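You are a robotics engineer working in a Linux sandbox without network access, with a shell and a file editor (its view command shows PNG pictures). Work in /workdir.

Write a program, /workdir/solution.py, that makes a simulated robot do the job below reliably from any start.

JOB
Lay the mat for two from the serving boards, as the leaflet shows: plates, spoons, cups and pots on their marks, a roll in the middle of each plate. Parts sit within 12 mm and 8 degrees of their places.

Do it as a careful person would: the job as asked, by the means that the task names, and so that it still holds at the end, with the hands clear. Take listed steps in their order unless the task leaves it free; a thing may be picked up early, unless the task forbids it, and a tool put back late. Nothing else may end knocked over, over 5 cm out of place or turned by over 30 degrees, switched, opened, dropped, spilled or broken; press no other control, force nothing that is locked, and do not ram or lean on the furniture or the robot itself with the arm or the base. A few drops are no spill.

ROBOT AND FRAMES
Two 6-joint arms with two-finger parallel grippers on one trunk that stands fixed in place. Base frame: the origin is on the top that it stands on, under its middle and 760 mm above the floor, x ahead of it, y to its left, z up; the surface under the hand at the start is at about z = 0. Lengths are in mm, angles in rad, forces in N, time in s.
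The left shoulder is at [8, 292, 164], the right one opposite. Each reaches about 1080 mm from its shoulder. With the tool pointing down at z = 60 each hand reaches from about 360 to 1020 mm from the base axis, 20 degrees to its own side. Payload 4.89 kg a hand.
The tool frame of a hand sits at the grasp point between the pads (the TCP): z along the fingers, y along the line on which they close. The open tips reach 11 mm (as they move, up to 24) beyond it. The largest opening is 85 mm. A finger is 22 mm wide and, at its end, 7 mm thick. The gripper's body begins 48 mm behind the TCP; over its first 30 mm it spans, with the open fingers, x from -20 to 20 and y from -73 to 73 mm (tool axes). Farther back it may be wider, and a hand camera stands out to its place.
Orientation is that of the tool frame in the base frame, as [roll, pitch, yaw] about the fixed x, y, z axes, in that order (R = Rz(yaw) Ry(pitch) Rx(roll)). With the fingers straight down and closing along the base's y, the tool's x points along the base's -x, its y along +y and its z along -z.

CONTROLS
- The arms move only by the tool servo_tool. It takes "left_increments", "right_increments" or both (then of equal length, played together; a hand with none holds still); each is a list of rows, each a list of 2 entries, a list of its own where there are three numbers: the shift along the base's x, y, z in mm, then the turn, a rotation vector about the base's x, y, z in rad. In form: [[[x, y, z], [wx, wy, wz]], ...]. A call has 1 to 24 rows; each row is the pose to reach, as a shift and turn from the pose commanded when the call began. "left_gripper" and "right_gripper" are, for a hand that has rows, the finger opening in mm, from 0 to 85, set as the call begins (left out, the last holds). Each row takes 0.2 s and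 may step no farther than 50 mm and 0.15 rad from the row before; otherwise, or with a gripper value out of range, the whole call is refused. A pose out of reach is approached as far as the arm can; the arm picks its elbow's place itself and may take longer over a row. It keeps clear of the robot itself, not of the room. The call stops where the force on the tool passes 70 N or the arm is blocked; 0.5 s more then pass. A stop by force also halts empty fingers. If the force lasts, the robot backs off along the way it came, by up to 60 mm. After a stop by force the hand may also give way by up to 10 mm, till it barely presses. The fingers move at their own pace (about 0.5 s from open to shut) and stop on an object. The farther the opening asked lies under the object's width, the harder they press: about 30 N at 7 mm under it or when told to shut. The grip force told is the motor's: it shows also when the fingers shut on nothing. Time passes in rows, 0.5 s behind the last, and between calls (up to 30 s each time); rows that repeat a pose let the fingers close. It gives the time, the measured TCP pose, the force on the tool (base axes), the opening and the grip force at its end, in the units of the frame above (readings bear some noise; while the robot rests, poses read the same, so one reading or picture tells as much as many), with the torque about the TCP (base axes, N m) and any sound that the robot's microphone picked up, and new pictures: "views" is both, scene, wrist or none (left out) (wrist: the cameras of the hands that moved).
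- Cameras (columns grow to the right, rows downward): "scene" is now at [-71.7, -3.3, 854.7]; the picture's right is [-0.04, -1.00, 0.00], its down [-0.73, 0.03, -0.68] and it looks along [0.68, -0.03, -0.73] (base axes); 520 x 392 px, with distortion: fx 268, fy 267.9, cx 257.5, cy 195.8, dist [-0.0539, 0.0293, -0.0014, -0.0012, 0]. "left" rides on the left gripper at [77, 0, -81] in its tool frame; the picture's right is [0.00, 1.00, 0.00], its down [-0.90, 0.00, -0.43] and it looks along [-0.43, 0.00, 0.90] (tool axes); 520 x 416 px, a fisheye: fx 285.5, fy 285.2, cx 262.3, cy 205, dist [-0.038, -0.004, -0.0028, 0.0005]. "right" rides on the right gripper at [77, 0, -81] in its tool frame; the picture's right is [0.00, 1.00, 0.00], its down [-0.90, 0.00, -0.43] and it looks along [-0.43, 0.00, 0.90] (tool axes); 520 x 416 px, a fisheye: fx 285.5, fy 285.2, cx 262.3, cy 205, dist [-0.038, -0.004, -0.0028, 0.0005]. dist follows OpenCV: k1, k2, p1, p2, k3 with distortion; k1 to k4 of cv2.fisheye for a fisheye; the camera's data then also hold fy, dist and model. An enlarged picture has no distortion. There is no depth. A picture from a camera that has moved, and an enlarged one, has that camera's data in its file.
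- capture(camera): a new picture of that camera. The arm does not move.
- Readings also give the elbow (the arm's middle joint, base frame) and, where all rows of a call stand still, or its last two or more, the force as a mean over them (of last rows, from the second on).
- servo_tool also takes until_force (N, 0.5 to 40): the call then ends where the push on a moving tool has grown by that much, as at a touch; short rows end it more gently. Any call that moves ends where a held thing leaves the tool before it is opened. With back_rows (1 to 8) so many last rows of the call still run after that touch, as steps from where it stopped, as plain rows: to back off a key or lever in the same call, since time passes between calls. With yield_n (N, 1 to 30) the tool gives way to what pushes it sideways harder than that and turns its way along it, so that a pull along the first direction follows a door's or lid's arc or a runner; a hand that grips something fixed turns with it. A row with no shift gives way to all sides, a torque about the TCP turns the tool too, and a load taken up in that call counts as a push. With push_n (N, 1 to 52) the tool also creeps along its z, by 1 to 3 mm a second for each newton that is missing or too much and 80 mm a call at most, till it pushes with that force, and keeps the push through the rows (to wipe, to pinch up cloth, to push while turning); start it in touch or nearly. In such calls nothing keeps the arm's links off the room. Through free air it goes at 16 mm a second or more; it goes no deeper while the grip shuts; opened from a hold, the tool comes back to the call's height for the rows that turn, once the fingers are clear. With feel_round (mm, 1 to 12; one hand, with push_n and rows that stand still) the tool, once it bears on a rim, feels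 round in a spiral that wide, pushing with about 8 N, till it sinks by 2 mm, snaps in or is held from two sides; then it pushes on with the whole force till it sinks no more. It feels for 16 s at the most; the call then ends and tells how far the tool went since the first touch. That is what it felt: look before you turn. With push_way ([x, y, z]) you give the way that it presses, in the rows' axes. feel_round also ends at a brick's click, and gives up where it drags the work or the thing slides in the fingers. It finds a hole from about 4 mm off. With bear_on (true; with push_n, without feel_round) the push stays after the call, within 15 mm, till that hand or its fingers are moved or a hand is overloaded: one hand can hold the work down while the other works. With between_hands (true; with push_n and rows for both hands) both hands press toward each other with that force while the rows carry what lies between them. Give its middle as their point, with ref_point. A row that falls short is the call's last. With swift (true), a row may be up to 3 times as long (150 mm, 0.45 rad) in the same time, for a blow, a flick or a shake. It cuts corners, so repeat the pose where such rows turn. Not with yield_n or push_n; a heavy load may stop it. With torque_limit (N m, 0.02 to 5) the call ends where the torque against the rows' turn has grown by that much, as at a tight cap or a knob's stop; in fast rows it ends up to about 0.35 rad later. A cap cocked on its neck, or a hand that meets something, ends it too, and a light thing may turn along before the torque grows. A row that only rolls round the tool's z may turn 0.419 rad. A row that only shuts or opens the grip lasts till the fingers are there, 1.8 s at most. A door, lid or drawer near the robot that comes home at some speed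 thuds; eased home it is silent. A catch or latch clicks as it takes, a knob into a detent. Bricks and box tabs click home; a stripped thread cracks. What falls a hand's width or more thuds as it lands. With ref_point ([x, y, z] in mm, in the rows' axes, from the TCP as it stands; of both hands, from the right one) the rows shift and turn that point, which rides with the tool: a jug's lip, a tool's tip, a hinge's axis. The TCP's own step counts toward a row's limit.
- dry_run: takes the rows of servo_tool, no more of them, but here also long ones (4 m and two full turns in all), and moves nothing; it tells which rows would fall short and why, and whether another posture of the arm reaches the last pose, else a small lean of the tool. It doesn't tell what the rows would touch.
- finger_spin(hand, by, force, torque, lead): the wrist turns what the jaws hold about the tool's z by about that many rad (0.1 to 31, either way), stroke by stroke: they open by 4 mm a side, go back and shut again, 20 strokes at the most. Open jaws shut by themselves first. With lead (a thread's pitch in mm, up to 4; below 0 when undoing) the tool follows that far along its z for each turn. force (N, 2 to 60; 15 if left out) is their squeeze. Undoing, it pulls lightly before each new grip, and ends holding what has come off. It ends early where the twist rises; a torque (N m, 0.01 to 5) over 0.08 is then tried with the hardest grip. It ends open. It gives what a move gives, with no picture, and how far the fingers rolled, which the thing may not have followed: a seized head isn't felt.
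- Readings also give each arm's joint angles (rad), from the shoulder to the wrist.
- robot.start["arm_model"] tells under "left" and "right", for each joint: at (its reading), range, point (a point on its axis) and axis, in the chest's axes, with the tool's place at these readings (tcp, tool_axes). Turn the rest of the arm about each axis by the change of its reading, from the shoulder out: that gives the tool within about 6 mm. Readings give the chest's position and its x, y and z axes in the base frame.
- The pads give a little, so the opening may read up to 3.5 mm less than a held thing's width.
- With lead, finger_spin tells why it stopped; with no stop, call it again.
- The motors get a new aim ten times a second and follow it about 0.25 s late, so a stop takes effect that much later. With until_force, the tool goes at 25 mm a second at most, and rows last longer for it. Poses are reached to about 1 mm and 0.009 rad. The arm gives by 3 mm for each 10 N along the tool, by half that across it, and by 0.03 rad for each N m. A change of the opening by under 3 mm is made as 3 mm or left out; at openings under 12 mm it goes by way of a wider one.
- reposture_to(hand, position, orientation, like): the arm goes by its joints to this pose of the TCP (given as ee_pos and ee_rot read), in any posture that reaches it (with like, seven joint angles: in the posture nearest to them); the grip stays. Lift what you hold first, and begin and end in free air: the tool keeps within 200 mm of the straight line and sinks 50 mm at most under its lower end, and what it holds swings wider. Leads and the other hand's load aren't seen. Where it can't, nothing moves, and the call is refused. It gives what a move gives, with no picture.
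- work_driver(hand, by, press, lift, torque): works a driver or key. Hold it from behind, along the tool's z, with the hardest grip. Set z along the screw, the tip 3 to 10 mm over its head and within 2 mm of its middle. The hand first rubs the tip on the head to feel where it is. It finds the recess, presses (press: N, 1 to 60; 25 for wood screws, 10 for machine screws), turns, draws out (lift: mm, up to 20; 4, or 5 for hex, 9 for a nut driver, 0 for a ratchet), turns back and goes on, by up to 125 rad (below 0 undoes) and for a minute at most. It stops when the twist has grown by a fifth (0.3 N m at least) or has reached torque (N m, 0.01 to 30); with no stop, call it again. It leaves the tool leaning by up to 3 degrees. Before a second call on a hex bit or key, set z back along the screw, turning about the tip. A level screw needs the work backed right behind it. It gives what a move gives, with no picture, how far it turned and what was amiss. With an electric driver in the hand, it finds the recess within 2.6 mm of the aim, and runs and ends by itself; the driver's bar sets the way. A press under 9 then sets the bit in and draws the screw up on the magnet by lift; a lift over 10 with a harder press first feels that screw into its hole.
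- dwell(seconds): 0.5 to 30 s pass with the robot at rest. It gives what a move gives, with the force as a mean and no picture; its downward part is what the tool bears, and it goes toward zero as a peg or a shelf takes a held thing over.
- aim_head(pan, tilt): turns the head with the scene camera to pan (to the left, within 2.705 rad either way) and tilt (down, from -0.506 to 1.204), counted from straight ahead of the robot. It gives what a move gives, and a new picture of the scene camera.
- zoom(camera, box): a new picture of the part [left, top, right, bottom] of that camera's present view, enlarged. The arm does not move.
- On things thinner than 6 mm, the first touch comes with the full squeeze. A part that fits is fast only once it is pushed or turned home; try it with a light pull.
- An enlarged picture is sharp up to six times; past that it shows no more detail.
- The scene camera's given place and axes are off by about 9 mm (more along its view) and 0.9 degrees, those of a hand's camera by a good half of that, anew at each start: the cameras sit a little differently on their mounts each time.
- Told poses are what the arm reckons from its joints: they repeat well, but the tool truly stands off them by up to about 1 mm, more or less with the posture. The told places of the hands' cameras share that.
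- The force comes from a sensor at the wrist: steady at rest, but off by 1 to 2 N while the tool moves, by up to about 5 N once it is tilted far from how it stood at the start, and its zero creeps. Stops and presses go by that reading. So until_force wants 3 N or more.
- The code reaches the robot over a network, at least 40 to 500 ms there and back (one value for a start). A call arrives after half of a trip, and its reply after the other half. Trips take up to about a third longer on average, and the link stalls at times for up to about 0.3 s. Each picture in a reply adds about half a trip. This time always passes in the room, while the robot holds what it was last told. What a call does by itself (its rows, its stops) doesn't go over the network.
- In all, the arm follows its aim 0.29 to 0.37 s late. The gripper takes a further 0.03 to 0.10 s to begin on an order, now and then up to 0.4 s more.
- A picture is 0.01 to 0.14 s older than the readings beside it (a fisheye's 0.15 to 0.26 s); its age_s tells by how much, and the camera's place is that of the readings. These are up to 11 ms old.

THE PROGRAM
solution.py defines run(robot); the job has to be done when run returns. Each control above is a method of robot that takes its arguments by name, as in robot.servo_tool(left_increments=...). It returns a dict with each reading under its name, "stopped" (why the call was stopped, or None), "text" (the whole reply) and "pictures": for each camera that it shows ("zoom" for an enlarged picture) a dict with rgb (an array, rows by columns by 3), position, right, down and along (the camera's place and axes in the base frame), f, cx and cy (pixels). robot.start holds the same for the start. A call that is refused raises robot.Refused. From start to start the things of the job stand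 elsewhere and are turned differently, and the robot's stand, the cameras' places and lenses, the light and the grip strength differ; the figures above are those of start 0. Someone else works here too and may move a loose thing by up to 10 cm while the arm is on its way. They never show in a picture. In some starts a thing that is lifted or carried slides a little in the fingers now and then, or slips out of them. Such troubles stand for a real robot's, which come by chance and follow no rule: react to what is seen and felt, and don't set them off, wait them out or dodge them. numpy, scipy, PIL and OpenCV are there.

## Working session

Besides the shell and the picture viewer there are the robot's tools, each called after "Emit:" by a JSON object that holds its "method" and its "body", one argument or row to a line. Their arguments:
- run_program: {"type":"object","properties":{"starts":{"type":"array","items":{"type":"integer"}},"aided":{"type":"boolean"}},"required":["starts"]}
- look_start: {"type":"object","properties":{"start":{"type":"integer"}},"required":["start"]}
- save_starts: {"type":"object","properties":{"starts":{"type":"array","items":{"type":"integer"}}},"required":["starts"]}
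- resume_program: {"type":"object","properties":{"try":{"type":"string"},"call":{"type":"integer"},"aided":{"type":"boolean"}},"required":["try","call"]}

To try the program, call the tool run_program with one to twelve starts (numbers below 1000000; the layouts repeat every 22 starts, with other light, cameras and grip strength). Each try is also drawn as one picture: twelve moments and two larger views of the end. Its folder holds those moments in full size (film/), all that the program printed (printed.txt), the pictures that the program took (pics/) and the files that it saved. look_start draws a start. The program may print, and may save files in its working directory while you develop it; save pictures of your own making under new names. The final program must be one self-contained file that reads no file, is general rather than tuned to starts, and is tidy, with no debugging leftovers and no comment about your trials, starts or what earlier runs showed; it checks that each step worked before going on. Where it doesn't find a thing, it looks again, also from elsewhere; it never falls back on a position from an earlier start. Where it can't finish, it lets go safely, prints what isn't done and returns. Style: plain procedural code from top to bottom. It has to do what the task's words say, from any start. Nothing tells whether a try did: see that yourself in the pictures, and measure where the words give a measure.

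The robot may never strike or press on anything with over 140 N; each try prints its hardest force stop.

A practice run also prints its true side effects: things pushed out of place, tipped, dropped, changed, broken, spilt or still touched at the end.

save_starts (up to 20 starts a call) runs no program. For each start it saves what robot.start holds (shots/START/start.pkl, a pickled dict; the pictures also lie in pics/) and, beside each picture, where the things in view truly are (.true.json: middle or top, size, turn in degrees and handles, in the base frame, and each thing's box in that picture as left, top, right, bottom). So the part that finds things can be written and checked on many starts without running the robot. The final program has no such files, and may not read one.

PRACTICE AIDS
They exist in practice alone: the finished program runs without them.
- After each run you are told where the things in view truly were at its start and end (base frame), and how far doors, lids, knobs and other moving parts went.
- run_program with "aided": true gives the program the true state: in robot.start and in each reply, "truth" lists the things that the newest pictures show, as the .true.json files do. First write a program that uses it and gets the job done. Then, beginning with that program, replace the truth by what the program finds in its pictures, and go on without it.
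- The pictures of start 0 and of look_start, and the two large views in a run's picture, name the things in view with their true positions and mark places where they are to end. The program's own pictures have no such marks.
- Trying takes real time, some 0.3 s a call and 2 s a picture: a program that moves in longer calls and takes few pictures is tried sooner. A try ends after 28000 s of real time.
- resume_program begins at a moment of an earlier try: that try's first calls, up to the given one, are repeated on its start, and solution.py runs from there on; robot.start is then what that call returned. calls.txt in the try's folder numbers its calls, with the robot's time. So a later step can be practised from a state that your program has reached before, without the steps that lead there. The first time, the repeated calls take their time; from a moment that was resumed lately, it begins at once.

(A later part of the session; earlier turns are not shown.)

```bash
cd /workdir && cat src/e_find.py
```

```text
# ---------------------------------------------------------------- the parts and how they look

def ring(radius, z, count=40):
    """A closed loop around the z axis."""
    return heading(np.linspace(0, 2 * np.pi, count + 1)) * radius + z * UP


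def evenly(line, spacing):
    """Points at even distances along a line."""
    marks = np.r_[0, np.cumsum(length(np.diff(line, axis=0)))]
    at = np.linspace(0, marks[-1], int(marks[-1] / spacing) + 2)
    return np.stack([np.interp(at, marks, column) for column in line.T], 1)


def spots(*rings):
    return np.concatenate([ring(radius, z, 6)[1:] for radius, z in rings])


def rounded_box(a, b, z):
    loop = ring(1, 0)
    return (loop / np.cbrt((np.abs(loop) ** 3).sum(1, keepdims=True)) * [a, b, 0]) @ turn("z", -0.03) + z * UP


VESSELS = ("cup", "salt pot", "toothpick pot")
FAIR_MATCH, GOOD_MATCH = 0.165, 0.25
SECTORS = 8
LYING = turn("y", np.pi / 2)
BOWL = np.array([60.0, 0.0, 0.0])
HANDLE_EDGE = np.array([(-86, 1, -5), (-80, 4, -4), (-68, 5.8, -2), (-48, 6.5, 1), (-25, 5.7, 4), (0, 4.1, 6),
                        (28, 3, 7)])
# Highlights run along a lying cup.
STREAKS = ring(10, 0, 6) + np.resize([-26, 16], 7)[:, None] * UP
ROLL_GROOVE = np.array([(-16, -14, 17), (-8, -15, 17), (0, -14, 17), (7, -9, 17), (11, -5, 17)])

# Each part in its own frame (origin in its middle, z up): half its height, the loops that span its
# hull, the edges that show on top, spots of known tint, and the height of its plainest outline.
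PARTS = {
    "plate": SimpleNamespace(
        size=(115, 115, 13.5), hull=[], level=11, tint=STEEL, spots=spots((60, -11), (102, 11)), foot=ring(70, -13.5),
        edges=[ring(114.3, 12), ring(90.5, 8), ring(73, -8), ring(46.5, -10.5)]),
    "spoon": SimpleNamespace(
        size=(87, 20, 8.5), hull=[], level=4, tint=STEEL, foot=np.array([(60, 0, -8.5), (-85, 0, -8.5)]),
        spots=np.r_[spots((8, 3), (14, 3)) + BOWL, HANDLE_EDGE[2:] * [1, 0, 1]],
        edges=[ring(1, 4) * [26.5, 20.3, 1] + BOWL, HANDLE_EDGE[1:], HANDLE_EDGE[1:] * [1, -1, 1],
               np.r_[HANDLE_EDGE[2::-1], HANDLE_EDGE[:3] * [1, -1, 1]]]),
    "cup": SimpleNamespace(
        size=(27.5, 27.5, 36), hull=[ring(27.3, 35.5), ring(23.5, -34)], level=35, tint=STEEL,
        spots=spots((7, 29), (16, 29)), edges=[ring(26.3, 35)]),
    "salt pot": SimpleNamespace(
        size=(18, 18, 37), hull=[ring(11, 37), ring(17.3, 31), ring(18, 10), ring(18, -36)], level=32, tint=STEEL,
        spots=spots((5, 35), (12, 33)), edges=[ring(17.3, 32)]),
    "toothpick pot": SimpleNamespace(
        size=(18, 18, 37), hull=[ring(17.5, 37), ring(18, 20), ring(17, -36)], level=35, tint=GREEN,
        spots=spots((5, 29), (12, 29)), edges=[ring(17.2, 37)]),
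    "roll": SimpleNamespace(
        size=(35.5, 27, 20.5), level=-3, tint=CRUST, spots=spots((8, 5), (20, 0)) * [1.35, 1, 1], edges=[],
        hull=[rounded_box(*size) for size in ((32, 21.5, -20), (32.5, 24, -14), (34.7, 26.9, -5), (33.7, 26.6, 4),
                                              (28.5, 23.5, 12), (16, 14, 18))]),
}


def is_lying(kind, pose):
    """Whether this is a cup or a pot that lies on its side."""
    return kind in VESSELS and abs(pose[1][2, 2]) < 0.7


def is_upturned(kind, pose):
    """Whether a part lies on its back or stands on its head."""
    return pose[1][2, 2] < 0 and not is_lying(kind, pose)


def outline(kind, pose, view):
    """Where edges should show (in the part's frame), their pattern, and weights for groups of them.

    The part's plainest line makes one group for each sector, and each further line one more.
    """
    part, (pos, rot) = PARTS[kind], pose
    lines = [part.hull[-1] * [0.9, 0.9, 1]] if kind in VESSELS and is_upturned(kind, pose) else part.edges
    if part.hull:
        body = np.concatenate(part.hull)
        corners = cv2.convexHull(project(view, pos + body @ rot.T).astype(np.float32), returnPoints=False)[:, 0]
        hull = body[np.r_[corners, corners[0]]]
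        lines = [hull] + [STREAKS] * (kind == "cup") if is_lying(kind, pose) else lines + [hull]
    lines = [evenly(line, 12 if kind == "plate" else 3) for line in lines]
    steps = np.concatenate([np.diff(project(view, pos + line @ rot.T), axis=0) for line in lines])
    points = np.concatenate([(line[1:] + line[:-1]) / 2 for line in lines])
    number = np.concatenate([np.full(len(line) - 1, i) for i, line in enumerate(lines)])
    out = ((points - lines[0].mean(0)) / (np.ptp(lines[0], axis=0) + 1)) @ rot.T
    group = np.where(number > 0, SECTORS - 1 + number, yaw_of(out) // (2 * np.pi / SECTORS) % SECTORS)
    groups = np.arange(SECTORS + len(lines) - 1)[:, None] == group
    return points, edge_pattern(steps), groups / np.maximum(groups.sum(1, keepdims=True), 1)


def verdict(groups, tint, floor):
    """One score from the agreement of each group of edges and of the tint."""
    logs = np.log(np.maximum(groups, floor))
    rest = logs[SECTORS:] if len(logs) > SECTORS else logs
    return np.exp(0.65 * logs[:SECTORS].mean(0) + 0.35 * rest.mean(0)) * (0.15 + 0.85 * tint ** 2)


def match(views, kind, pose, positions, rotations, sharp=True):
    """How well the pictures agree with each of many poses near `pose`, from 0 to about 1."""
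    part, sums, counts = PARTS[kind], 0.02, 0.15
    for view in views:
        if (pose[0] - view.place) @ view.axes[2] < 40:
            continue
        points, pattern, groups = outline(kind, pose, view)
        seen, spots_seen = (sample(view.free, project(view, pose[0] + p @ pose[1].T)) for p in (points, part.spots))
        if seen.mean() < 0.15:
            continue
        field, tints = (sample(image, project(view, positions[:, None] + p @ rotations.transpose(0, 2, 1)))
                        for image, p in ((view.edges[sharp], points), (view.tint, part.spots)))
        edges = (field * pattern).sum(2)
        if sharp:
            edges = 1.4 * edges ** 3 / (length(field) + 1e-6)
        sums = sums + np.vstack([groups * seen @ edges.T, tint_match(tints, part.tint) @ spots_seen])
        counts = counts + np.r_[groups @ seen, spots_seen.sum()][:, None]
    if np.isscalar(sums):
        return np.zeros(len(positions))
    means = sums / counts
    return verdict(means[:-1], means[-1], 0.02 if sharp else 0.05) * at_rest(kind, positions, rotations)


def lowest(kind, positions, rotations):
    """The height of the part's lowest point."""
    part = PARTS[kind]
    return positions[..., 2] + (rotations[..., 2, :] @ np.concatenate(part.hull or part.edges + [part.foot]).T).min(-1)


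def at_rest(kind, positions, rotations):
    """1 for poses in which a part rests flat on the table, the mat or a board; less for others."""
    gap = np.maximum(np.abs(lowest(kind, positions, rotations) - 4) - 4, 0)
    tilt = np.arccos(np.clip(rotations[..., 2, 2], -1, 1))
    return (0.7 + 0.3 * np.exp(-(gap / 6) ** 2)) * (0.8 + 0.2 * np.exp(-(wrap(tilt, np.pi / 2) / 0.3) ** 2))


def refine(views, kind, poses, spread):
    """Climb from each pose to the best one nearby, dropping the weaker ones on the way.

    `spread` is the first width of the search along and about x, y and z.
    """
    random = np.random.default_rng(0)
    tries = [SimpleNamespace(kind=kind, pose=pose, cloud=np.diag(np.square(spread))) for pose in poses]
    for stage, keep in enumerate((40, 20, 12, 8, 6, 4, 3, 2, 2, 2, 2, 1)):
        for this in tries:
            steps = random.multivariate_normal(np.zeros(6), this.cloud, 160, method="eigh")
            positions, rotations = this.pose[0] + steps[:, :3], spun(steps[:, 3:], this.pose[1])
            scores = match(views, kind, this.pose, positions, rotations, stage > 2)
            best = steps[np.argsort(-scores)[:20]]
            this.pose = this.pose[0] + best[:, :3].mean(0), spun(best[:, 3:].mean(0), this.pose[1])
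            this.cloud, this.score = 0.25 * this.cloud + 0.75 * best.T @ best / len(best), scores.max()
        tries = sorted(tries, key=lambda this: -this.score)[:keep]
    return tries[0]


def likely_poses(views, kind, area, height, rotations, count, earlier=()):
    """The best poses from a search over the whole area, in the pictures laid flat at the outline's height.

    With earlier views, places that have changed since come first.
    """
    part, cell = PARTS[kind], 2.0
    lift = part.level * rotations[0][2, 2]
    grid = level_grid(*area, cell, height + lift)
    layers, weight = np.zeros(grid.shape, np.float32), np.zeros(grid.shape[:2], np.float32)
    for view in views:
        pixels = project(view, grid)
        free = cv2.erode(sample(view.free, pixels), np.ones((3, 3)))
        edges, tinted = edge_field(sample(view.logs, pixels), 0.025), tint_match(sample(view.tint, pixels), part.tint)
        layers, weight = layers + np.dstack([edges, tinted]) * free[..., None], weight + free
    layers = cv2.GaussianBlur(layers / (weight[..., None] + 0.3), (0, 0), 1.0)
    if earlier:
        layers[..., 2] *= change_map(views, earlier, grid)
    above = SimpleNamespace(place=1e4 * UP, axes=np.array([[0, 1, 0], [1, 0, 0], [0, 0, -1]]), focal=1e4 / cell,
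                            middle=0, fisheye=None)
    margin = 64
    layers = np.stack([np.pad(layer, margin) for layer in cv2.split(layers)])

    def moved(points):
        for column, row in np.rint(project(above, points)).astype(int) + margin:
            yield layers[:, row:row + grid.shape[0], column:column + grid.shape[1]]

    peaks = []
    for rot in rotations:
        points, pattern, groups = outline(kind, (np.zeros(3), rot), above)
        edges = np.full((len(groups),) + weight.shape, 0.1, np.float32)
        for layer, group, (a, b) in zip(moved(points @ rot.T), groups.argmax(0), pattern * groups.max(0)[:, None]):
            edges[group] += cv2.addWeighted(layer[0], a, layer[1], b, 0)
        score = verdict(edges, sum(layer[2] for layer in moved(part.spots @ rot.T)) / len(part.spots), 0.1)
        tops = np.flatnonzero(score == cv2.dilate(score, np.ones((9, 9))))
        tops = tops[np.argsort(-score.flat[tops])[:5 * count]]
        peaks += [(score.flat[i], grid.reshape(-1, 3)[i] - lift * UP, rot) for i in tops]
    poses, places = [], np.zeros((0, 3))
    for _, pos, rot in sorted(peaks, key=lambda peak: -peak[0]):
        if len(poses) < count and (length(places - pos) < 25).sum() < 4:
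            poses, places = poses + [(pos, rot)], np.vstack([places, pos])
    return poses


def swung_spoons(views, pose):
    """The best poses of a spoon that is swung about its bowl, which shows more plainly than its handle."""
    bowl, found = compose(pose, (BOWL, np.eye(3)))[0], []
    for yaw in np.arange(0, 2 * np.pi, 0.15):
        rotations = turn("z", yaw + np.linspace(-0.075, 0.075, 15))
        rotations = (rotations[:, None] @ turn("y", np.array([0, 0.05, -0.05, 0.12, -0.12]))).reshape(-1, 3, 3)
        positions = bowl - rotations @ BOWL
        scores = match(views, "spoon", (positions[35], rotations[35]), positions, rotations)
        found.append((scores.max(), (positions[scores.argmax()], rotations[scores.argmax()])))
    return [pose for _, pose in sorted(found, key=lambda entry: -entry[0])[:4]]


def fallen_poses(views, kind, area, count, earlier=()):
    """Likely poses of a part that has fallen: it may lie on its side or on its back, or lean on something."""
    size = PARTS[kind].size
    rotations = turn("z", np.arange(0, 2 * np.pi, 6 / max(size)))
    rotations = {"plate": rotations[:1], "spoon": rotations, "roll": rotations}.get(kind, rotations @ LYING)
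    poses = likely_poses(views, kind, area, min(size) + 5, rotations, count, earlier)
    flips = (0,) if kind in ("plate", "roll") else (0, np.pi)
    return [(pos + 11 * abs(lean) * UP, rot @ turn("x", flip) @ turn("y", lean * 19 / max(size)))
            for (pos, rot), flip, lean in product(poses, flips, (0, -1, 1) if earlier else (0,))]


def find(views, kind, area, last, taken, earlier):
    """The part's likeliest pose and its score.

    Unless it stands where and as it last did, it is sought all over the area but for the places taken;
    on a second look or a poor match also as a fallen thing, which is trusted more where the scene has changed.
    """
    size, yaws = PARTS[kind].size, {"spoon": np.arange(0, 2 * np.pi, 0.1), "roll": np.arange(0, np.pi, 0.25)}
    lean, spin = {"plate": (0.01, 0), "spoon": (0.02, 0.05), "roll": (0.05, 0.12)}.get(kind, (0.06, 0.04))
    best = SimpleNamespace(pose=None, score=0.0, trust=1.0)

    def attempt(poses, spread, lean=lean, spin=spin, trust=1.0):
        poses = [pose for pose in poses if all(length((pose[0] - other)[:2]) > 28 for other in taken)]
        if poses:
            found = refine(views, kind, poses, (spread, spread, 3, lean, lean, spin))
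            if found.score * trust > best.score and all(length((found.pose[0] - other)[:2]) > 28 for other in taken):
                best.pose, best.score, best.trust = found.pose, found.score * trust, trust

    if last and last.pose:
        attempt([last.pose], 2, trust=max(last.trust, 1))
        if (best.score > max(0.22, 0.8 * last.score) and length(best.pose[0] - last.pose[0]) < 4
                and not is_lying(kind, best.pose)):
            return best
    attempt(likely_poses(views, kind, area, size[2] + 6, turn("z", yaws.get(kind, np.zeros(1))), 24), 3)
    if best.pose and kind == "spoon":
        attempt(swung_spoons(views, best.pose), 1.5, spin=0.015)
    if earlier and (best.score < GOOD_MATCH or len(views) > 10):
        attempt(fallen_poses(views, kind, area, 20, earlier), 4, 4 / max(size), 3 / max(size), trust=1.25)
    if best.score < GOOD_MATCH:
        attempt(fallen_poses(views, kind, area, 50), 6, 2 / max(size), 2 / max(size), trust=0.8)
    if best.pose and is_lying(kind, best.pose):
        pos, rot = best.pose
        attempt([(pos + aside * np.cross(UP, rot[:, 2]) - sink * UP, rot @ turn("x", flip))
                 for aside, sink, flip in product(range(-20, 21, 10), (0, 7), (0, np.pi))], 3, trust=best.trust)
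    if best.pose:
        attempt([(best.pose[0] + shift, best.pose[1]) for shift in ring(5, 0, 4)], 2, lean=0.05, trust=best.trust)
    return best


def roll_pose(side, views, pos, rot):
    """The knot on a roll tells which way round it lies; where none shows, it lies on its back."""
    rot = rot if rot[2, 2] > 0 else turn("z", yaw_of(rot[:, 0]))
    top, grooves, light = pos + lofted([ring(0, 12), ring(14, 12)], 1.5), [], np.zeros(2)
    ways = rot, rot @ turn("z", np.pi)
    for view in seeing(views, top):
        green = view.logs[..., 1].copy()
        dark = cv2.morphologyEx(green, cv2.MORPH_BLACKHAT, np.ones((11, 11)))
        grooves.append(np.percentile(sample(dark, project(view, top)), 97))
        light += [sample(green, project(view, placed((pos, way), ROLL_GROOVE))).sum() for way in ways]
    if len(grooves) > 1 and np.median(grooves) < 0.09:
        return np.r_[pos[:2], ground(side, pos) + 20], rot @ turn("x", np.pi)
    return pos, ways[light.argmin()]


def shows_foot(views, kind, pose):
    """Whether the upper end of a standing cup or salt pot is its foot, which alone can look quite plain."""
    height = PARTS[kind].size[2] - 2
    top = placed(pose, lofted([ring(0, height), ring(13, height)], 1.5))
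    spreads = [np.ptp(np.percentile(sample(view.logs, project(view, top))[:, 1], (5, 95)))
               for view in seeing(views, top)]
    return sum(spread < 0.08 for spread in spreads) > len(spreads) / 5


def is_reversed(views, pose):
    """Whether a lying salt pot has its steel cap, which stands out from its white body, at the other end."""
    bands = placed(pose, ring(18, 0)[16:25] + np.array([-31, -28, -20, 10, 20, 28, 31])[:, None, None] * UP)
    contrast = np.zeros(len(bands))
    for view in seeing(views, bands):
        light = sample(view.logs, project(view, bands))[..., 1]
        contrast += np.abs(light - np.median(light[2:5], 0)).mean(1)
    return contrast[:2].sum() > contrast[-2:].sum()


def straightened(side, views, kind, pose):
    """The pose without the slight tilt that comes of noise, and with top and bottom told apart."""
    pos, rot = pose
    tilt = np.arccos(np.clip(rot[2, 2], -1, 1))
    if is_lying(kind, pose):
        rot = turn("z", yaw_of(rot[:, 2])) @ turn("y", tilt if abs(tilt - np.pi / 2) > 0.2 else np.pi / 2)
        return pos, rot @ turn("x", np.pi) if kind == "salt pot" and is_reversed(views, (pos, rot)) else rot
    if tilt < {"roll": 0.25, "spoon": 0.12}.get(kind, 0.09):
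        rot = turn("z", yaw_of(rot[:, 0]))
    if kind == "roll":
        return roll_pose(side, views, pos, rot)
    if kind in ("cup", "salt pot") and shows_foot(views, kind, pose):
        return np.r_[pos[:2], ground(side, pos) + PARTS[kind].size[2]], turn("x", np.pi)
    if kind == "plate":
        under = ground(side, pos + ring(30, 0)) + PARTS[kind].size[2]
        if np.ptp(under) == 0 and abs(under[0] - pos[2]) < 6:
            pos = np.r_[pos[:2], under[0]]
    return pos, rot
```

```bash
cd /workdir && cat src/f_plan.py
```

```text
# ---------------------------------------------------------------- room to move

ROOMY = 45.0
# Profiles as (radius, height).
PLATE_PROFILE = [(0, -11.5), (71, -11.5), (90, 10), (115, 12.5)]
FLASK_PROFILE = [(38, 0), (38, 205), (30, 225), (30, 253), (0, 253)]
# Boxes around the clutter beside the work space, from the mat's middle: the bottle, the bags and the low things.
KEEP_OUT = np.array([[(-260, 785, -50), (-150, 1000, 238)], [(-700, -260, -50), (-310, 260, 86)],
                     [(-700, -1000, -50), (-260, 1000, 44)]])


def lofted(loops, spacing):
    """Points on the surface that is stretched over a row of loops."""
    points = []
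    for a, b in zip(loops, loops[1:]):
        for share in np.linspace(0, 1, int(length(b - a).max() / spacing) + 2):
            points.append(evenly(a + share * (b - a), spacing))
    return np.concatenate(points)


def skin(kind, spacing):
    """Points on a part's surface, in its own frame."""
    part = PARTS[kind]
    if kind == "plate":
        return lofted([ring(radius, z) for radius, z in PLATE_PROFILE], spacing)
    if kind == "spoon":
        bowl = lofted([part.edges[0], ring(0, -8) + BOWL], spacing)
        return np.concatenate([bowl] + [evenly(line, spacing) for line in part.edges[1:]])
    return lofted([part.hull[0] * UP] + part.hull + [part.hull[-1] * UP], spacing)


def leaflet_skin(mat):
    """The leaflet stands along the mat's near edge, leaning back on its props."""
    wedge = np.array([(-153, 0, -4), (-249, 0, 284), (-262, 0, 284), (-298, 0, -4), (-153, 0, -4)], float)
    return from_frame(mat, lofted([wedge * UP + [-255, -212, 0], wedge - [0, 212, 0], wedge + [0, 212, 0],
                                   wedge * UP + [-255, 212, 0]], 8))


def obstacles(job, hand, without=None):
    """A search tree of surface points for each thing that stands about."""
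    side = job.sides[hand]
    clouds = {key: placed(pose, skin(key[1], 4)) for key, pose in job.parts.items() if key != without}
    clouds.update(leaflet=side.leaflet, flask=side.flask)
    return {name: cKDTree(points) for name, points in clouds.items() if len(points)}


def gaps(trees, centres, radii):
    """For each obstacle and each pose, the least gap to the balls."""
    result = np.full((len(trees),) + centres.shape[:2], ROOMY)
    radii = np.broadcast_to(radii, centres.shape[:2])
    for row, tree in zip(result, trees.values()):
        near = length(centres - np.clip(centres, tree.mins, tree.maxes)) - radii < ROOMY
        row[near] = tree.query(centres[near], distance_upper_bound=ROOMY + radii.max(initial=0))[0] - radii[near]
    return np.minimum(result.min(2), ROOMY)


def headroom(side, centres, radii):
    """For each pose, the balls' least gap to the ground and to the clutter around the work space."""
    local = into_frame(side.mat, centres)
    distances = [length(local - np.clip(local, low, high)) for low, high in KEEP_OUT]
    return (np.min(distances + [centres[..., 2] - ground(side, centres)], 0) - radii).min(1)


def travel(job, hand, goal, opening):
    """Take the empty hand to a pose, high over everything."""
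    trees, options = obstacles(job, hand), []
    for rear in (0, 0.12, 0.25, 0.4):
        path = by_joints(hand, hand_pose(job, hand), goal, rear)
        centres, radii = arm_balls(hand, path, 85)
        gap = np.min([*gaps(trees, centres, radii), headroom(job.sides[hand], centres, radii) + 10,
                      (centres[..., 2] - radii).min(1) - 70, np.full(len(centres), 25)], 0)
        options.append((min(gap[0], gap[-1]) - gap.min() + 5 * rear, gap.min(), path))
    _, gap, path = min(options, key=lambda option: option[0])
    if gap < -15:
        raise Trouble(f"the {hand} hand finds no free way")
    follow(job, hand, path, opening=opening)


# ---------------------------------------------------------------- planning a move

# Finger openings: to come down around the part, to hold it, the width then felt, and to let it go.
Fingers = namedtuple("Fingers", "wide squeeze width loose")
# A way to hold a part: the tool's pose in the part's frame.
Grip = namedtuple("Grip", "pos rot fingers cost")
FINGERS = {"plate": Fingers(24, 0, 14, 24), "spoon": Fingers(22, 0, 8, 17), "cup": Fingers(74, 44, 54, 66),
           "salt pot": Fingers(56, 27, 36, 48), "toothpick pot": Fingers(56, 27, 36, 48),
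           "roll": Fingers(72, 48, 54, 62)}
BY_THE_BOWL, END_TO_END, LENGTHWISE = Fingers(56, 32, 41, 50), Fingers(85, 64, 73, 83), Fingers(85, 65, 71, 79)
RIM_SLIDE = 45.0
HOVER_HEIGHT = 140.0
UNDOING = 3000.0


def stances(kind, pose):
    """All the poses that look the same as this one: a standing round part may be spun about its axis."""
    if kind in ("spoon", "roll") or is_lying(kind, pose):
        return chain(pose)
    return chain(*[(pose[0], pose[1] @ turn("z", yaw)) for yaw in np.arange(24) * np.pi / 12])


def usual_grips(kind, pose):
    """The grips for a part that has room around it."""
    if kind == "plate":
        for slope, spin in product((0.57, 0.7), (-np.pi / 2, np.pi / 2)):
            rot = turn("y", slope - np.pi / 2) @ DOWN
            depth, gap = 41 - 23 * slope - tip_reach(12), 25 * np.sin(slope) - 0.9
            pos = [-115, 0, 11] + depth * rot[:, 2] - (gap / 2 + 1.5) * rot[:, 0]
            yield Grip(pos, rot @ turn("z", spin), FINGERS[kind], 0)
        return
    if is_lying(kind, pose):
        height, leans, best = 6, np.radians([45, 55, 65, 90, 105, 120]), 0.8
    elif kind in ("spoon", "roll"):
        height, leans, best = 4 if kind == "spoon" else 7, (-0.3, 0, 0.3), 0
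    elif is_upturned(kind, pose):
        height, leans, best = -6, np.radians([120, 135, 150]), 2.3
    else:
        height, leans, best = 16, (0, 0.25, 0.5), 0
    for lean, spin in product(leans, (0, np.pi)):
        yield Grip(height * UP, turn("y", -lean) @ DOWN @ turn("z", spin), FINGERS[kind], 20 * abs(lean - best))


def further_grips(kind, pose):
    """The grips for a part that has fallen: at other places, canted, by the finger tips, or flat to turn it over."""
    usual = FINGERS[kind]
    snug = usual._replace(wide=usual.width + 10)
    over, cants, leans = np.eye(3), (0, -0.3, 0.3), (0, -0.4, 0.4)
    depths = (20, 14) if kind == "roll" else (14, 7)
    if is_upturned(kind, pose) and kind not in VESSELS:
        points = HANDLE_EDGE[2:5] * [1, 0, 1] if kind == "spoon" else np.zeros((1, 3))
        places = [(point, 0, usual, 0) for point in points]
        over, cants, leans = turn("x", np.pi), (0,), (-1.08, -0.95, -0.8, 0, 0.8, 0.95, 1.08)
    elif kind == "spoon":
        places = [(point * [1, 0, 1], 0, usual, abs(point[0]) / 4) for point in HANDLE_EDGE[2:6]]
        places += [(HANDLE_EDGE[1] * [0.96, 0, 1], 0, snug, 30), (HANDLE_EDGE[6] * [0.7, 0, 1], 0, usual, 5),
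                   (BOWL + 2 * UP, 0, BY_THE_BOWL, 20)]
    elif kind == "roll":
        places = [(6 * UP, 0, usual, 0), (6 * UP, 0, snug, 10), (6 * UP, np.pi / 2, LENGTHWISE, 20)]
    elif is_lying(kind, pose):
        places = [(z * UP, 0, fingers, abs(z) / 2 + 10 * (fingers is snug))
                  for z, fingers in product((0, -18, 18), (usual, snug))]
        places += [(np.array([-14.0 * (kind == "cup"), 0, 0]), np.pi / 2, END_TO_END, 30)]
        over, cants, leans = LYING.T, (0, -0.35, 0.35, -0.7, 0.7), (0, -0.4, 0.4, -0.75)
    else:
        return
    for (point, across, fingers, cost), cant, lean, spin in product(places, cants, leans, (0, np.pi)):
        rot = over @ turn("z", across) @ turn("x", cant) @ turn("y", -lean) @ DOWN @ turn("z", spin)
        for depth in depths if not (across and cant) else ():
            pos = point + (depth - tip_reach(fingers.width)) * rot[:, 2]
            yield Grip(pos, rot, fingers, cost + 20 * abs(cant) + 2 * (depths[0] - depth))


def grips(side, kind, pose, further):
    """The grips on a part, drawn back where the fingers would touch the ground, here or where it is to lie."""
    floor = max(ground(side, pose[0] + ring(32, 0)).max() + 2.5, lowest(kind, *pose) + 1.5)
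    for grip in (further_grips if further else usual_grips)(kind, pose):
        balls, tool = hand_balls(grip.fingers.width), compose(pose, grip)
        here, there = ((placed(held, balls[:, :3])[:, 2] - balls[:, 3]).min() for held in (tool, grip))
        short = max(floor - here, 1.5 - PARTS[kind].size[2] - there if kind == "spoon" and grip.rot[2, 2] < 0 else 0, 0)
        if kind == "plate":
            yield grip
        elif tool[1][2, 2] < -0.3 and short < (6 if further else 30):
            yield grip._replace(pos=grip.pos + short / tool[1][2, 2] * grip.rot[:, 2])


def approach(kind, tool):
    """The poses on the way in: hovering, and down beside the part. Canted fingers then slide on along themselves."""
    slide = RIM_SLIDE if kind == "plate" else 70 * np.abs(tool[1][..., 2:, 1])
    entry = tool[0] - slide * tool[1][..., 2], tool[1]
    return raised(entry, np.maximum(HOVER_HEIGHT - entry[0][..., 2], 60)), entry


def rate_stops(job, key, trees, poses, room, grip, setting_down):
    """The cost of taking or leaving the part in each pose, and which obstacles are in the way there."""
    hand, kind = key
    tool = compose(poses, grip)
    hover, entry = approach(kind, tool)
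    stops = [(tool, entry, 0.5)] + [(entry, hover, share) for share in (0, 0.2, 0.4, 0.7, 1)]
    path = chain(tool, *[(a[0] + share * (b[0] - a[0]), tool[1]) for a, b, share in stops])
    centres, radii = arm_balls(hand, path, grip.fingers.loose if setting_down else grip.fingers.wide)
    possible = (within_reach(hand, path) & (headroom(job.sides[hand], centres, radii) > 0)).reshape(7, -1).all(0)
    gap = np.zeros((len(trees), len(possible)))
    gap[:, possible] = gaps(trees, centres[np.tile(possible, 7)], radii).reshape(len(trees), 7, possible.sum()).min(1)
    toll = np.array([[shifting_cost(job, key, name)] for name in trees])
    gap = np.minimum(gap, room)
    cost = np.where(gap < 1.5, toll, 60 * np.exp(-gap / 7)).sum(0)
    return np.where(possible, cost, np.inf), gap < 1.5


def own_room(job, key, trees, poses, setting_down):
    """The gaps between the part, going straight up or down in each pose, and the other things.

    A plate that is set down leaves room to take the parts that are not yet laid.
    """
    points, room = placed(poses, skin(key[1], 7)), np.full((len(trees), len(poses[0])), ROOMY)
    for row, (name, tree) in zip(room, trees.items()):
        if name not in job.parts or name[1] == "plate" and (key[1] == "roll" or not setting_down):
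            continue
        above = tree.data[tree.data[:, 2] > points[0, :, 2].max() - 8]
        if setting_down:
            spare = 18 if key[1] == "plate" and not on_mark(job, name) else 2
            row[:] = cKDTree(tree.data[:, :2]).query(points[..., :2], distance_upper_bound=70)[0].min(1) - spare
        elif len(above) and cKDTree(above[:, :2]).query(points[0, :, :2])[0].min() < 2.5:
            row[:] = 0
    return room


def way_out(job, key):
    """The level shift that draws a part out from under a plate's rim, or off the leaflet."""
    points = placed(job.parts[key], skin(key[1], 4))
    for (_, kind), (pos, _) in job.parts.items():
        out = (points - pos)[points[:, 2] < pos[2] + 8] * [1, 1, 0]
        out = out[(length(out) > 95) & (length(out) < 120)]
        if kind == "plate" != key[1] and len(out):
            return unit(out.mean(0)) * (120 - length(out).min())
    leaflet = job.sides[key[0]].leaflet
    distances, nearest = cKDTree(leaflet).query(points)
    return unit((job.parts[key][0] - leaflet[nearest[distances.argmin()]]) * [1, 1, 0]) * max(12 - distances.min(), 0)


def shifting_cost(job, key, name):
    """The cost of having to clear an obstacle away first."""
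    if name not in job.parts or name[1] == "plate":
        return np.inf
    return UNDOING if on_mark(job, name) else 1000


def load_points(kind, grip):
    """Points on the held part, in its frame. A plate pinched by its rim sags."""
    if kind != "plate":
        return skin(kind, 7)
    points, rim = skin(kind, 16), np.array([-110, 0, 11])
    sag = turn("y", np.arcsin(-grip.rot[2, 2]) - 0.05)
    return np.r_[points, (points - rim) @ sag.T + rim]


def carry_path(job, key, trees, start, goal, grip):
    """The cost and the tool's path for carrying a part: as low as is safe, and keeping it upright."""
    hand, kind = key
    top = start[1] @ goal[1].T @ UP
    tip = unit(np.cross(top, UP)) * np.arccos(np.clip(top[2], -1, 1))
    yaw = yaw_of((goal[1] @ spun(tip, start[1]).T)[:, 0])
    load, best = load_points(kind, grip), (np.inf, None)
    all_known = all(other in job.parts for other in SERVED[hand])
    lifts = (125, 160, 200, 235) if kind == "plate" else (25, 45, 70, 100, 130) if all_known else (110, 140)
    for lift, spin, timing in product(lifts, (yaw, yaw - np.copysign(2 * np.pi, yaw)), ((0, 1), (0, 0.5), (0.5, 1))):
        cost = 0.2 * lift + 3 * abs(spin) + (timing != (0, 1))
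        if cost > best[0]:
            continue
        share = np.linspace(0, 1, int(max(length(goal[0] - start[0]) / 12, 14 * abs(spin), 14 * length(tip))) + 3)
        turned = np.interp(share, timing, (0, 1))
        pos = start[0] + share[:, None] * (goal[0] - start[0])
        pos[:, 2] = max(start[0][2], goal[0][2]) + lift
        poses = pos, turn("z", spin * turned) @ spun(turned[:, None] * tip, start[1])
        path = compose(poses, grip)
        if not within_reach(hand, path).all():
            continue
        centres, radii = arm_balls(hand, path, grip.fingers.width)
        if headroom(job.sides[hand], centres, radii).min() < 8 or placed(poses, load)[..., 2].min() < BOARD_TOP + 8:
            continue
        gap = min(gaps(trees, centres, radii).min(), gaps(trees, placed(poses, load), 4).min())
        cost += 150 * np.exp(-gap / 10)
        if gap > 3 and cost < best[0]:
            best = cost, path
    return best


def plan_move(job, key, goals, further):
    """The best way to take a part to one of the goals (pose, cost), or None. It may name parts to clear away first."""
    hand, kind = key
    trees, starts = obstacles(job, hand, key), stances(kind, job.parts[key])
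    ends = chain(*[stances(kind, pose) for pose, _ in goals])
    end_costs = np.repeat([cost for _, cost in goals], len(ends[0]) // len(goals))
    start_room, end_room = own_room(job, key, trees, starts, False), own_room(job, key, trees, ends, True)
    options, plans = [], []
    for grip in grips(job.sides[hand], kind, job.parts[key], further):
        take, before = rate_stops(job, key, trees, starts, start_room, grip, False)
        tools = compose(starts, grip)
        for pos, rot in job.sides[hand].failed:
            take += 100 * ((length(tools[0] - pos) < 20) & (angle_between(tools[1], rot) < 0.2))
        if np.isinf(take.min()):
            continue
        leave, after = rate_stops(job, key, trees, ends, end_room, grip, True)
        first, last = arm_joints(hand, *tools), arm_joints(hand, *compose(ends, grip))
        costs = take[:, None] + leave + end_costs + grip.cost + 3 * np.abs(first[:, None] - last).sum(2)
        for i, j in zip(*np.unravel_index(np.argsort(costs, None)[:8], costs.shape)):
            options.append(SimpleNamespace(
                key=key, grip=grip, cost=costs[i, j], start=(starts[0][i], starts[1][i]), goal=(ends[0][j], ends[1][j]),
                blockers=[name for name, flag in zip(trees, before[:, i] | after[:, j]) if flag]))
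    for plan in sorted(options, key=lambda option: option.cost):
        if np.isfinite(plan.cost) and len(plans) < 4:
            others = {name: tree for name, tree in trees.items() if name not in plan.blockers}
            start = plan.start[0] + way_out(job, key), plan.start[1]
            cost, plan.path = carry_path(job, key, others, start, plan.goal, plan.grip)
            plan.cost += cost
            if plan.path is not None:
                plans.append(plan)
    return cheapest(*plans)


def parking_goals(job, key, rotations, keep_free):
    """Flat spots on the mat or the board, clear of other things, of the marks served earlier and of `keep_free`."""
    hand, kind = key
    side, order = job.sides[hand], list(MARKS)
    clouds = [tree.data for tree in obstacles(job, hand, key).values()] + [keep_free]
    clouds += [placed(mark_pose(job, other), skin(other[1], 6)) for other in order[:order.index(key)]]
    others, goals = cKDTree(np.concatenate(clouds)[:, :2]), []
    for (frame, half), rot in product(((side.mat, MAT_HALF), (side.board, BOARD_HALF)), rotations):
        if frame is None:
            continue
        centres = from_frame(frame, level_grid(-half, half, 12, -lowest(kind, np.zeros(3), rot)).reshape(-1, 3))
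        points = centres[:, None] + skin(kind, 14) @ rot.T
        fits = ((np.abs(into_frame(frame, points)[..., :2]) < half - 10).all((1, 2))
                & (SIDE[hand] * into_frame(side.mat, centres)[:, 1] > -50)
                & (length(centres - mark_pose(job, key)[0]) > 40) & (length(centres - job.parts[key][0]) > 30))
        room = np.minimum(others.query(points[fits, :, :2], distance_upper_bound=60)[0].min(1, initial=60), 60)
        askew = angle_between(rot, mark_pose(job, key)[1]) if kind in ("spoon", "roll") and rot[2, 2] > 0.99 else 0
        goals += [((pos, rot), 200 * np.exp(-gap / 15) + 0.04 * length(pos - job.parts[key][0]) + 20 * askew)
                  for pos, gap in zip(centres[fits], room) if gap > 10]
    chosen = []
    for pose, cost in sorted(goals, key=lambda goal: goal[1]):
        if all(length(pose[0] - other[0]) > 40 or angle_between(pose[1], other[1]) > 0.1 for other, _ in chosen):
            chosen.append((pose, cost))
        if len(chosen) == (6 if len(rotations) == 1 else 60):
            break
    return chosen


def plan_parking(job, key, keep_free, further):
    """A move that puts a part aside.

    A cup or a pot is stood up, or else laid on its side where standing it up is easy. A spoon or
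    a roll that lies on its back is turned over far enough to settle the right way up.
    """
    kind, pose, level = key[1], job.parts[key], turn("z", np.arange(16) * np.pi / 8)
    choices = [(level if kind in ("spoon", "roll") else level[:1], 40)]
    if is_lying(kind, pose):
        choices.append((level[6:11] @ LYING, 90))
    elif is_upturned(kind, pose) and kind in VESSELS:
        choices = [(level[4:13] @ LYING, 90)]
    elif is_upturned(kind, pose):
        choices = [(level[::2] @ turn("y", slope), 200 * abs(slope)) for slope in (0.75, 0.88, 1.0, 1.12, -1.0, -1.12)]
        choices.append((level[4::8] @ turn("x", np.pi), 400))
    plans = []
    for rotations, detour in choices:
        goals = [(goal, cost + detour) for goal, cost in parking_goals(job, key, rotations, keep_free)]
        plans.append(plan_move(job, key, goals, further) if goals else None)
    return cheapest(*plans)


def cheapest(*plans):
    return min(filter(None, plans), key=lambda plan: plan.cost, default=None)


def next_move(job, key):
    """The next move toward getting a part onto its mark, or None. What is laid is moved only as a last resort."""
    pos, rot = mark_pose(job, key)
    goals = [((pos + shift * rot[:, 1], rot), 8 * abs(shift)) for shift in ((0, -3, 3) if key[1] == "spoon" else (0,))]
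    plan, keep_free, lying = None, np.zeros((0, 3)), is_lying(key[1], job.parts[key])
    for further in (False, True):
        if not plan or plan.cost > (130 if lying else UNDOING):
            plan = cheapest(plan, plan_move(job, key, goals, further))
            if not plan or lying:
                plan = cheapest(plan, plan_parking(job, key, keep_free, further))
    for _ in range(3):
        if not plan or not plan.blockers:
            return plan
        tools = chain(compose(plan.start, plan.grip), compose(plan.goal, plan.grip))
        balls = arm_balls(plan.key[0], chain(tools, approach(plan.key[1], tools)[1]), 60)[0].reshape(-1, 3)
        keep_free = np.r_[keep_free, balls[balls[:, 2] < 110], placed(plan.goal, skin(plan.key[1], 8))]
        blocker = plan.blockers[0]
        plan = plan_parking(job, blocker, keep_free, False) or plan_parking(job, blocker, keep_free, True)
    return None
```

```bash
cd /workdir && cat src/g_job.py
```

```text
# ---------------------------------------------------------------- the marks

# The parts in the leaflet's order, each with the hand that serves it and its mark on the mat (x, y, yaw).
MARKS = {
    ("right", "plate"): (25.5, -182, 0), ("left", "plate"): (25.5, 118, 0),
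    ("right", "spoon"): (38.5, -36.3, np.pi), ("left", "spoon"): (38.5, 264.2, np.pi),
    ("right", "cup"): (-108.7, -36.4, 0), ("left", "cup"): (-108.7, 264, 0),
    ("left", "toothpick pot"): (-118.7, 39.6, 0), ("right", "salt pot"): (-118.6, -277.3, 0),
    ("right", "roll"): (25.5, -182, np.pi / 2), ("left", "roll"): (25.5, 118, np.pi / 2),
}
SERVED = {hand: [key for key in MARKS if key[0] == hand] for hand in SIDE}


def mark_pose(job, key):
    """Where a part belongs. A roll goes between its mark and the middle of the plate that stands there."""
    hand, kind = key
    mat, (x, y, yaw) = job.sides[hand].mat, MARKS[key]
    pos = from_frame(mat, [x, y, PARTS[kind].size[2]])
    if kind == "roll":
        pos[2] += 2
        if on_mark(job, (hand, "plate")):
            pos[:2] = (pos[:2] + job.parts[hand, "plate"][0][:2]) / 2
    return pos, turn("z", mat[3] + yaw)


def on_mark(job, key):
    """Whether a part was seen in its place. The bar is strict until it has been met or tried for a few times."""
    if key not in job.parts:
        return False
    (pos, rot), (wanted, wanted_rot) = job.parts[key], mark_pose(job, key)
    strict = job.tries[key] < 3 and key not in job.laid
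    shift, twist = (6.0, 0.07) if strict else (9.0, 0.11)
    period = np.pi if key[1] == "roll" and not strict else 2 * np.pi
    turned = abs(wrap(yaw_of(rot[:, 0]) - yaw_of(wanted_rot[:, 0]), period))
    return bool(length((pos - wanted)[:2]) < shift and abs(pos[2] - wanted[2]) < 9 and rot[2, 2] > np.cos(0.15)
                and (turned < twist or key[1] not in ("spoon", "roll")))


# ---------------------------------------------------------------- looking

# Where the hand stands for a survey of its side: from the mat's middle x and y outward, height, and yaw.
STATIONS = [(-70, 250, 330, 0), (-60, 40, 330, 0), (40, 130, 290, -1.4), (70, 400, 290, -1.4),
            (50, 620, 290, -1.4), (-60, 620, 330, 0), (-70, 470, 330, 0)]
CALIBRATION_STATION = (-20, 260, 300, 1.4)


def station_pose(job, hand, station):
    x, y, z, yaw = station
    pos, rot = from_frame(job.sides[hand].mat, [x, SIDE[hand] * y, z]), turn("z", SIDE[hand] * yaw) @ DOWN
    inward = unit((SHOULDER * [1, SIDE[hand], 1] - pos) * [1, 1, 0])
    while arm_joints(hand, pos[None], rot[None])[0, 2] < 0.35:
        pos = pos + 5 * inward
    return pos, rot


def tour(job, hand, stations):
    views = []
    for station in stations:
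        travel(job, hand, station_pose(job, hand, station), 85)
        views.append(take_view(job, hand))
    return views


def calibrate(job, hand):
    """Find the mat, and from its print the camera's true place on the hand and its white balance."""
    side = job.sides[hand]
    for x, y in ((600, 160), (660, 320), (560, 60)):
        lookout = np.array([x, SIDE[hand] * y, 380.0]), DOWN
        follow(job, hand, by_joints(hand, hand_pose(job, hand), lookout), opening=85)
        side.mat = spot_sheet([take_view(job, hand, wide=True)], MAT_RED, MAT_HALF, MAT_TOP, TABLE_AREA)
        if side.mat is None:
            continue
        side.leaflet = leaflet_skin(side.mat)
        views = tour(job, hand, STATIONS + [CALIBRATION_STATION])
        side.mat, correction, share = fit_print(views, side.mat, side.correction)
        if share > 0.45:
            break
    else:
        raise Trouble(f"the {hand} hand's camera does not find the mat")
    grid = from_frame(side.mat, level_grid((-120, -280), (120, 280), 8, 0))
    tints = [sample(view.tint, project(view, grid))[sample(view.free, project(view, grid)) > 0.9] for view in views]
    side.correction, side.leaflet = correction, leaflet_skin(side.mat)
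    side.white = (np.median(np.concatenate(tints), 0) - MAT_RED).astype(np.float32)
    for view in views:
        view.tint -= side.white
    study(job, hand, views)


def area_of(side, *corners):
    """The bounds in the base frame of a rectangle that is given from the mat's middle."""
    corners = from_frame(side.mat, [(x, y, 0) for x, y in corners])
    return corners.min(0)[:2], corners.max(0)[:2]


def locate(job, hand, views):
    """Bring what is known of the hand's side up to date."""
    side = job.sides[hand]
    mat, _, share = fit_print(views, side.mat)
    if share < 0.3:
        rough = spot_sheet(views, MAT_RED, MAT_HALF, MAT_TOP, TABLE_AREA)
        mat, _, share = (mat, None, 0) if rough is None else fit_print(views, rough)
    if share > 0.3 and length((mat - side.mat) * [1, 1, 0, 250]) > 4:
        side.mat = mat
    area = area_of(side, (-320, -SIDE[hand] * 150), (180, SIDE[hand] * 800))
    side.board = spot_sheet(views, WOOD, BOARD_HALF, BOARD_TOP, area)
    for key in SERVED[hand]:
        job.parts.pop(key, None)
        taken = [pose[0] for (_, kind), pose in job.parts.items()
                 if kind == key[1] or PARTS[kind].hull and PARTS[key[1]].hull]
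        found = job.sightings[key] = find(views, key[1], area, job.sightings.get(key), taken, side.earlier)
        if found.score > FAIR_MATCH:
            job.parts[key] = straightened(side, views, key[1], found.pose)
    beside = area_of(side, (-300, SIDE[hand] * 560), (0, SIDE[hand] * 830))
    flask = spot_sheet(views, FLASK_ORANGE, np.full(2, 31), 6, beside)
    if flask is not None and all(length((flask[:3] - pose[0])[:2]) > 45 for pose in job.parts.values()):
        side.flask = flask[:3] * [1, 1, 0] + lofted([ring(*size) for size in FLASK_PROFILE], 6)


def fallen(job, hand):
    return [key for key in SERVED[hand] if key in job.parts and job.parts[key][1][2, 2] < 0.7]


def study(job, hand, views):
    """Locate the parts, with a closer look from several sides at any that is hard to see, or is or was fallen."""
    side, doubtful = job.sides[hand], fallen(job, hand)
    locate(job, hand, views)
    doubtful += fallen(job, hand) + [key for key in SERVED[hand] if job.sightings[key].score < GOOD_MATCH]
    places = [job.sightings[key].pose[0] for key in dict.fromkeys(doubtful) if job.sightings[key].pose]
    if places:
        stations = []
        for place, yaw in product(places[:2], (-1.4, -0.5, 0.5, 1.4)):
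            x, y, _ = into_frame(side.mat, place) * [1, SIDE[hand], 1] - 120 * heading(yaw)
            stations.append((x, y, 330, yaw))
        locate(job, hand, views + tour(job, hand, stations + STATIONS[-1:]))
    if all(key in job.parts for key in SERVED[hand]):
        side.earlier = views[:len(STATIONS)]
        for view in side.earlier:
            del view.tint, view.edges
    job.laid = {key for key in MARKS if on_mark(job, key)}
    side.surveyed = job.moves


def survey(job, hand, twice=False):
    """Look the hand's side over; look again from other places if asked to, or if a part is missing."""
    views = []
    for number, shift in enumerate(((0, 0, 0, 0), (40, -90, 20, 0.6), (-40, 70, 30, -0.5))):
        views += tour(job, hand, np.add(STATIONS, shift))
        if number >= twice:
            study(job, hand, views)
            if all(key in job.parts or job.tries[key] >= MOST_TRIES for key in SERVED[hand]):
                return


def still_there(job, key):
    """A last look from close by. A doubt does not count if a survey has already settled it."""
    pose = job.parts[key]
    found = refine([take_view(job, key[0], wide=True)], key[1], [pose], (3, 3, 0.1, 0, 0, 0.03))
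    settled = length(job.doubted.pop(key, np.inf) - pose[0]) < 4
    if settled or found.score > (0.1 if pose[1][2, 2] > 0.7 else 0.05) and length(found.pose[0] - pose[0]) < 10:
        return True
    job.doubted[key] = pose[0]
    return False


# ---------------------------------------------------------------- handling

MOST_TRIES = 9
GENTLE = 3.5


def rim_arc(tool):
    """The tool's path up from a pinched rim while the plate tips about the far side of its foot."""
    span, drop = 176.0, 24.5
    tilt = np.linspace(0, np.arcsin(-tool[1][2, 2]) - 0.15, 8)[:, None]
    ahead = span * (1 - np.cos(tilt)) + drop * np.sin(tilt)
    high = span * np.sin(tilt) - drop * (1 - np.cos(tilt))
    return tool[0] + ahead * unit(tool[1][:, 2] * [1, 1, 0]) + high * UP, np.tile(tool[1], (8, 1, 1))


def backwards(path):
    return path[0][::-1], path[1][::-1]


def squeeze_part(job, key, fingers):
    """Close the fingers, on a roll in two gentle steps. Tells whether they hold the part."""
    hand, kind = key
    for opening in (fingers.loose, fingers.squeeze) if kind == "roll" else (fingers.squeeze,):
        set_fingers(job, hand, opening)
    return holds(job, hand) and job.readings[hand + "_width"] < fingers.width + 10


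def reach_for(job, key, tool, opening):
    """Bring the open fingers around a part, looking at it once more on the way."""
    hand, kind = key
    hover, entry = approach(kind, tool)
    travel(job, hand, hover, opening)
    near = raised(entry, 10 if kind == "plate" else 45)
    if creep(job, hand, chain(near), GENTLE) < 4 and not still_there(job, key):
        trouble = f"the {kind} is not where it was seen"
    elif length(hand_pose(job, hand)[0] - near[0]) > 4 or creep(job, hand, chain(entry, tool), GENTLE, 4) > 5:
        trouble = f"the fingers met something on their way to the {kind}"
        job.sides[hand].failed.append(tool)
    else:
        return
    way_back = [entry] if hand_pose(job, hand)[0][2] < entry[0][2] else []
    follow(job, hand, straight(hand_pose(job, hand), *way_back, hover), 15)
    raise Trouble(trouble)


def set_down(job, key, tool):
    """Lower the held part until it stands, feeling twice if need be. Gives how far it stopped short."""
    hand, kind = key
    if kind == "plate":
        path, force = backwards(rim_arc(tool)), 20
    else:
        path, force = chain(raised(tool, -0.5 if kind == "roll" else -5)), GENTLE
    for _ in range(2):
        below = path[0][:, 2] < hand_pose(job, hand)[0][2]
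        short = creep(job, hand, (path[0][below], path[1][below]), force) if below.any() else 0
        if short < 10:
            break
    return short


def tip_over(job, key, pose):
    """Draw a part that has been set down on its edge toward its underside, so that it pivots in the fingers."""
    pos, rot = hand_pose(job, key[0])
    creep(job, key[0], chain((pos - 3 * UP, rot), (pos - 3 * UP - 20 * unit(pose[1][:, 2] * [1, 1, 0]), rot)), 8, 3)


def let_go(job, key, opening):
    """Open the fingers and draw the hand up and away."""
    hand, kind = key
    set_fingers(job, hand, opening)
    hover, entry = approach(kind, hand_pose(job, hand))
    follow(job, hand, straight(hand_pose(job, hand), entry, hover), 15)


def carry_out(job, plan):
    """Pick a part up and set it down. Whatever happens, the hand ends empty and above the table."""
    key = hand, kind = plan.key
    take, fingers = compose(plan.start, plan.grip), plan.grip.fingers
    reach_for(job, key, take, fingers.wide)
    leave = compose(plan.goal, (plan.start[1].T @ (hand_pose(job, hand)[0] - plan.start[0]), plan.grip.rot))
    job.sightings[key] = SimpleNamespace(pose=plan.goal, score=np.inf, trust=1)
    try:
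        if not squeeze_part(job, key, fingers):
            job.sides[hand].failed.append(take)
            raise Trouble(f"the fingers missed the {kind}")
        pos, rot = hand_pose(job, hand)
        lift_off = (rim_arc(take), 14) if kind == "plate" else ((pos + way_out(job, key) + 10 * UP, rot), 2)
        for path, step in (lift_off, (next(zip(*plan.path)), 14), (plan.path, 24)):
            follow(job, hand, path, step)
            if not holds(job, hand):
                raise Trouble(f"the {kind} slipped out")
        if set_down(job, key, leave) > 45 and holds(job, hand):
            follow(job, hand, backwards(plan.path), 14)
            set_down(job, key, take)
            raise Trouble(f"something is in the way of the {kind}")
        if kind == "roll" and 0 < plan.goal[1][2, 2] < 0.9:
            tip_over(job, key, plan.goal)
    except (Trouble, job.robot.Refused):
        pose = hand_pose(job, hand)
        if holds(job, hand) and pose[0][2] > take[0][2] + 10:
            set_down(job, key, raised(pose, min(take[0][2], leave[0][2]) - pose[0][2]))
        raise
    finally:
        let_go(job, key, fingers.loose)


def serve(job, key):
    """One move toward getting a part onto its mark, and a survey to see what came of it."""
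    hand = key[0]
    job.tries[key] += 1
    try:
        plan = next_move(job, key) if key in job.parts else None
        if plan is None:
            job.tries[key] += 1
            raise Trouble(f"the {hand} {key[1]} is " + ("out of reach" if key in job.parts else "not to be seen"))
        hand = plan.key[0]
        job.moves += 1
        carry_out(job, plan)
    except Trouble as trouble:
        print(f"{trouble}; looking again")
        survey(job, hand, twice=True)
    else:
        survey(job, hand)


def lay_the_mat(job):
    for hand in SIDE:
        calibrate(job, hand)
    while True:
        waiting = [key for key in MARKS if not on_mark(job, key) and job.tries[key] < MOST_TRIES
                   and (key[1] != "roll" or on_mark(job, (key[0], "plate")))]
        stale = [hand for hand in SIDE if job.sides[hand].surveyed < job.moves]
        if waiting:
            serve(job, waiting[0])
        elif stale:
            survey(job, stale[0])
        else:
            return


def unseen_side():
    """What is known of a hand's camera and of its side of the table before it has looked."""
    return SimpleNamespace(correction=np.zeros(6), white=np.zeros(2, np.float32), mat=None, board=None,
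                           leaflet=np.zeros((0, 3)), flask=np.zeros((0, 3)), failed=[], earlier=[], surveyed=-1)


def run(robot):
    job = SimpleNamespace(robot=robot, readings=dict(robot.start), sides={hand: unseen_side() for hand in SIDE},
                          parts={}, laid=set(), sightings={}, doubted={}, tries=dict.fromkeys(MARKS, 0), moves=0)
    try:
        for hand in SIDE:
            pose = hand_pose(job, hand)
            follow(job, hand, straight(pose, raised(pose, 380 - pose[0][2])))
        lay_the_mat(job)
    except (Trouble, robot.Refused) as trouble:
        print(f"stopped: {trouble}")
    missing = [f"{kind} ({hand})" for hand, kind in MARKS if not on_mark(job, (hand, kind))]
    print("not done: " + ", ".join(missing) if missing else "the mat is laid")
```

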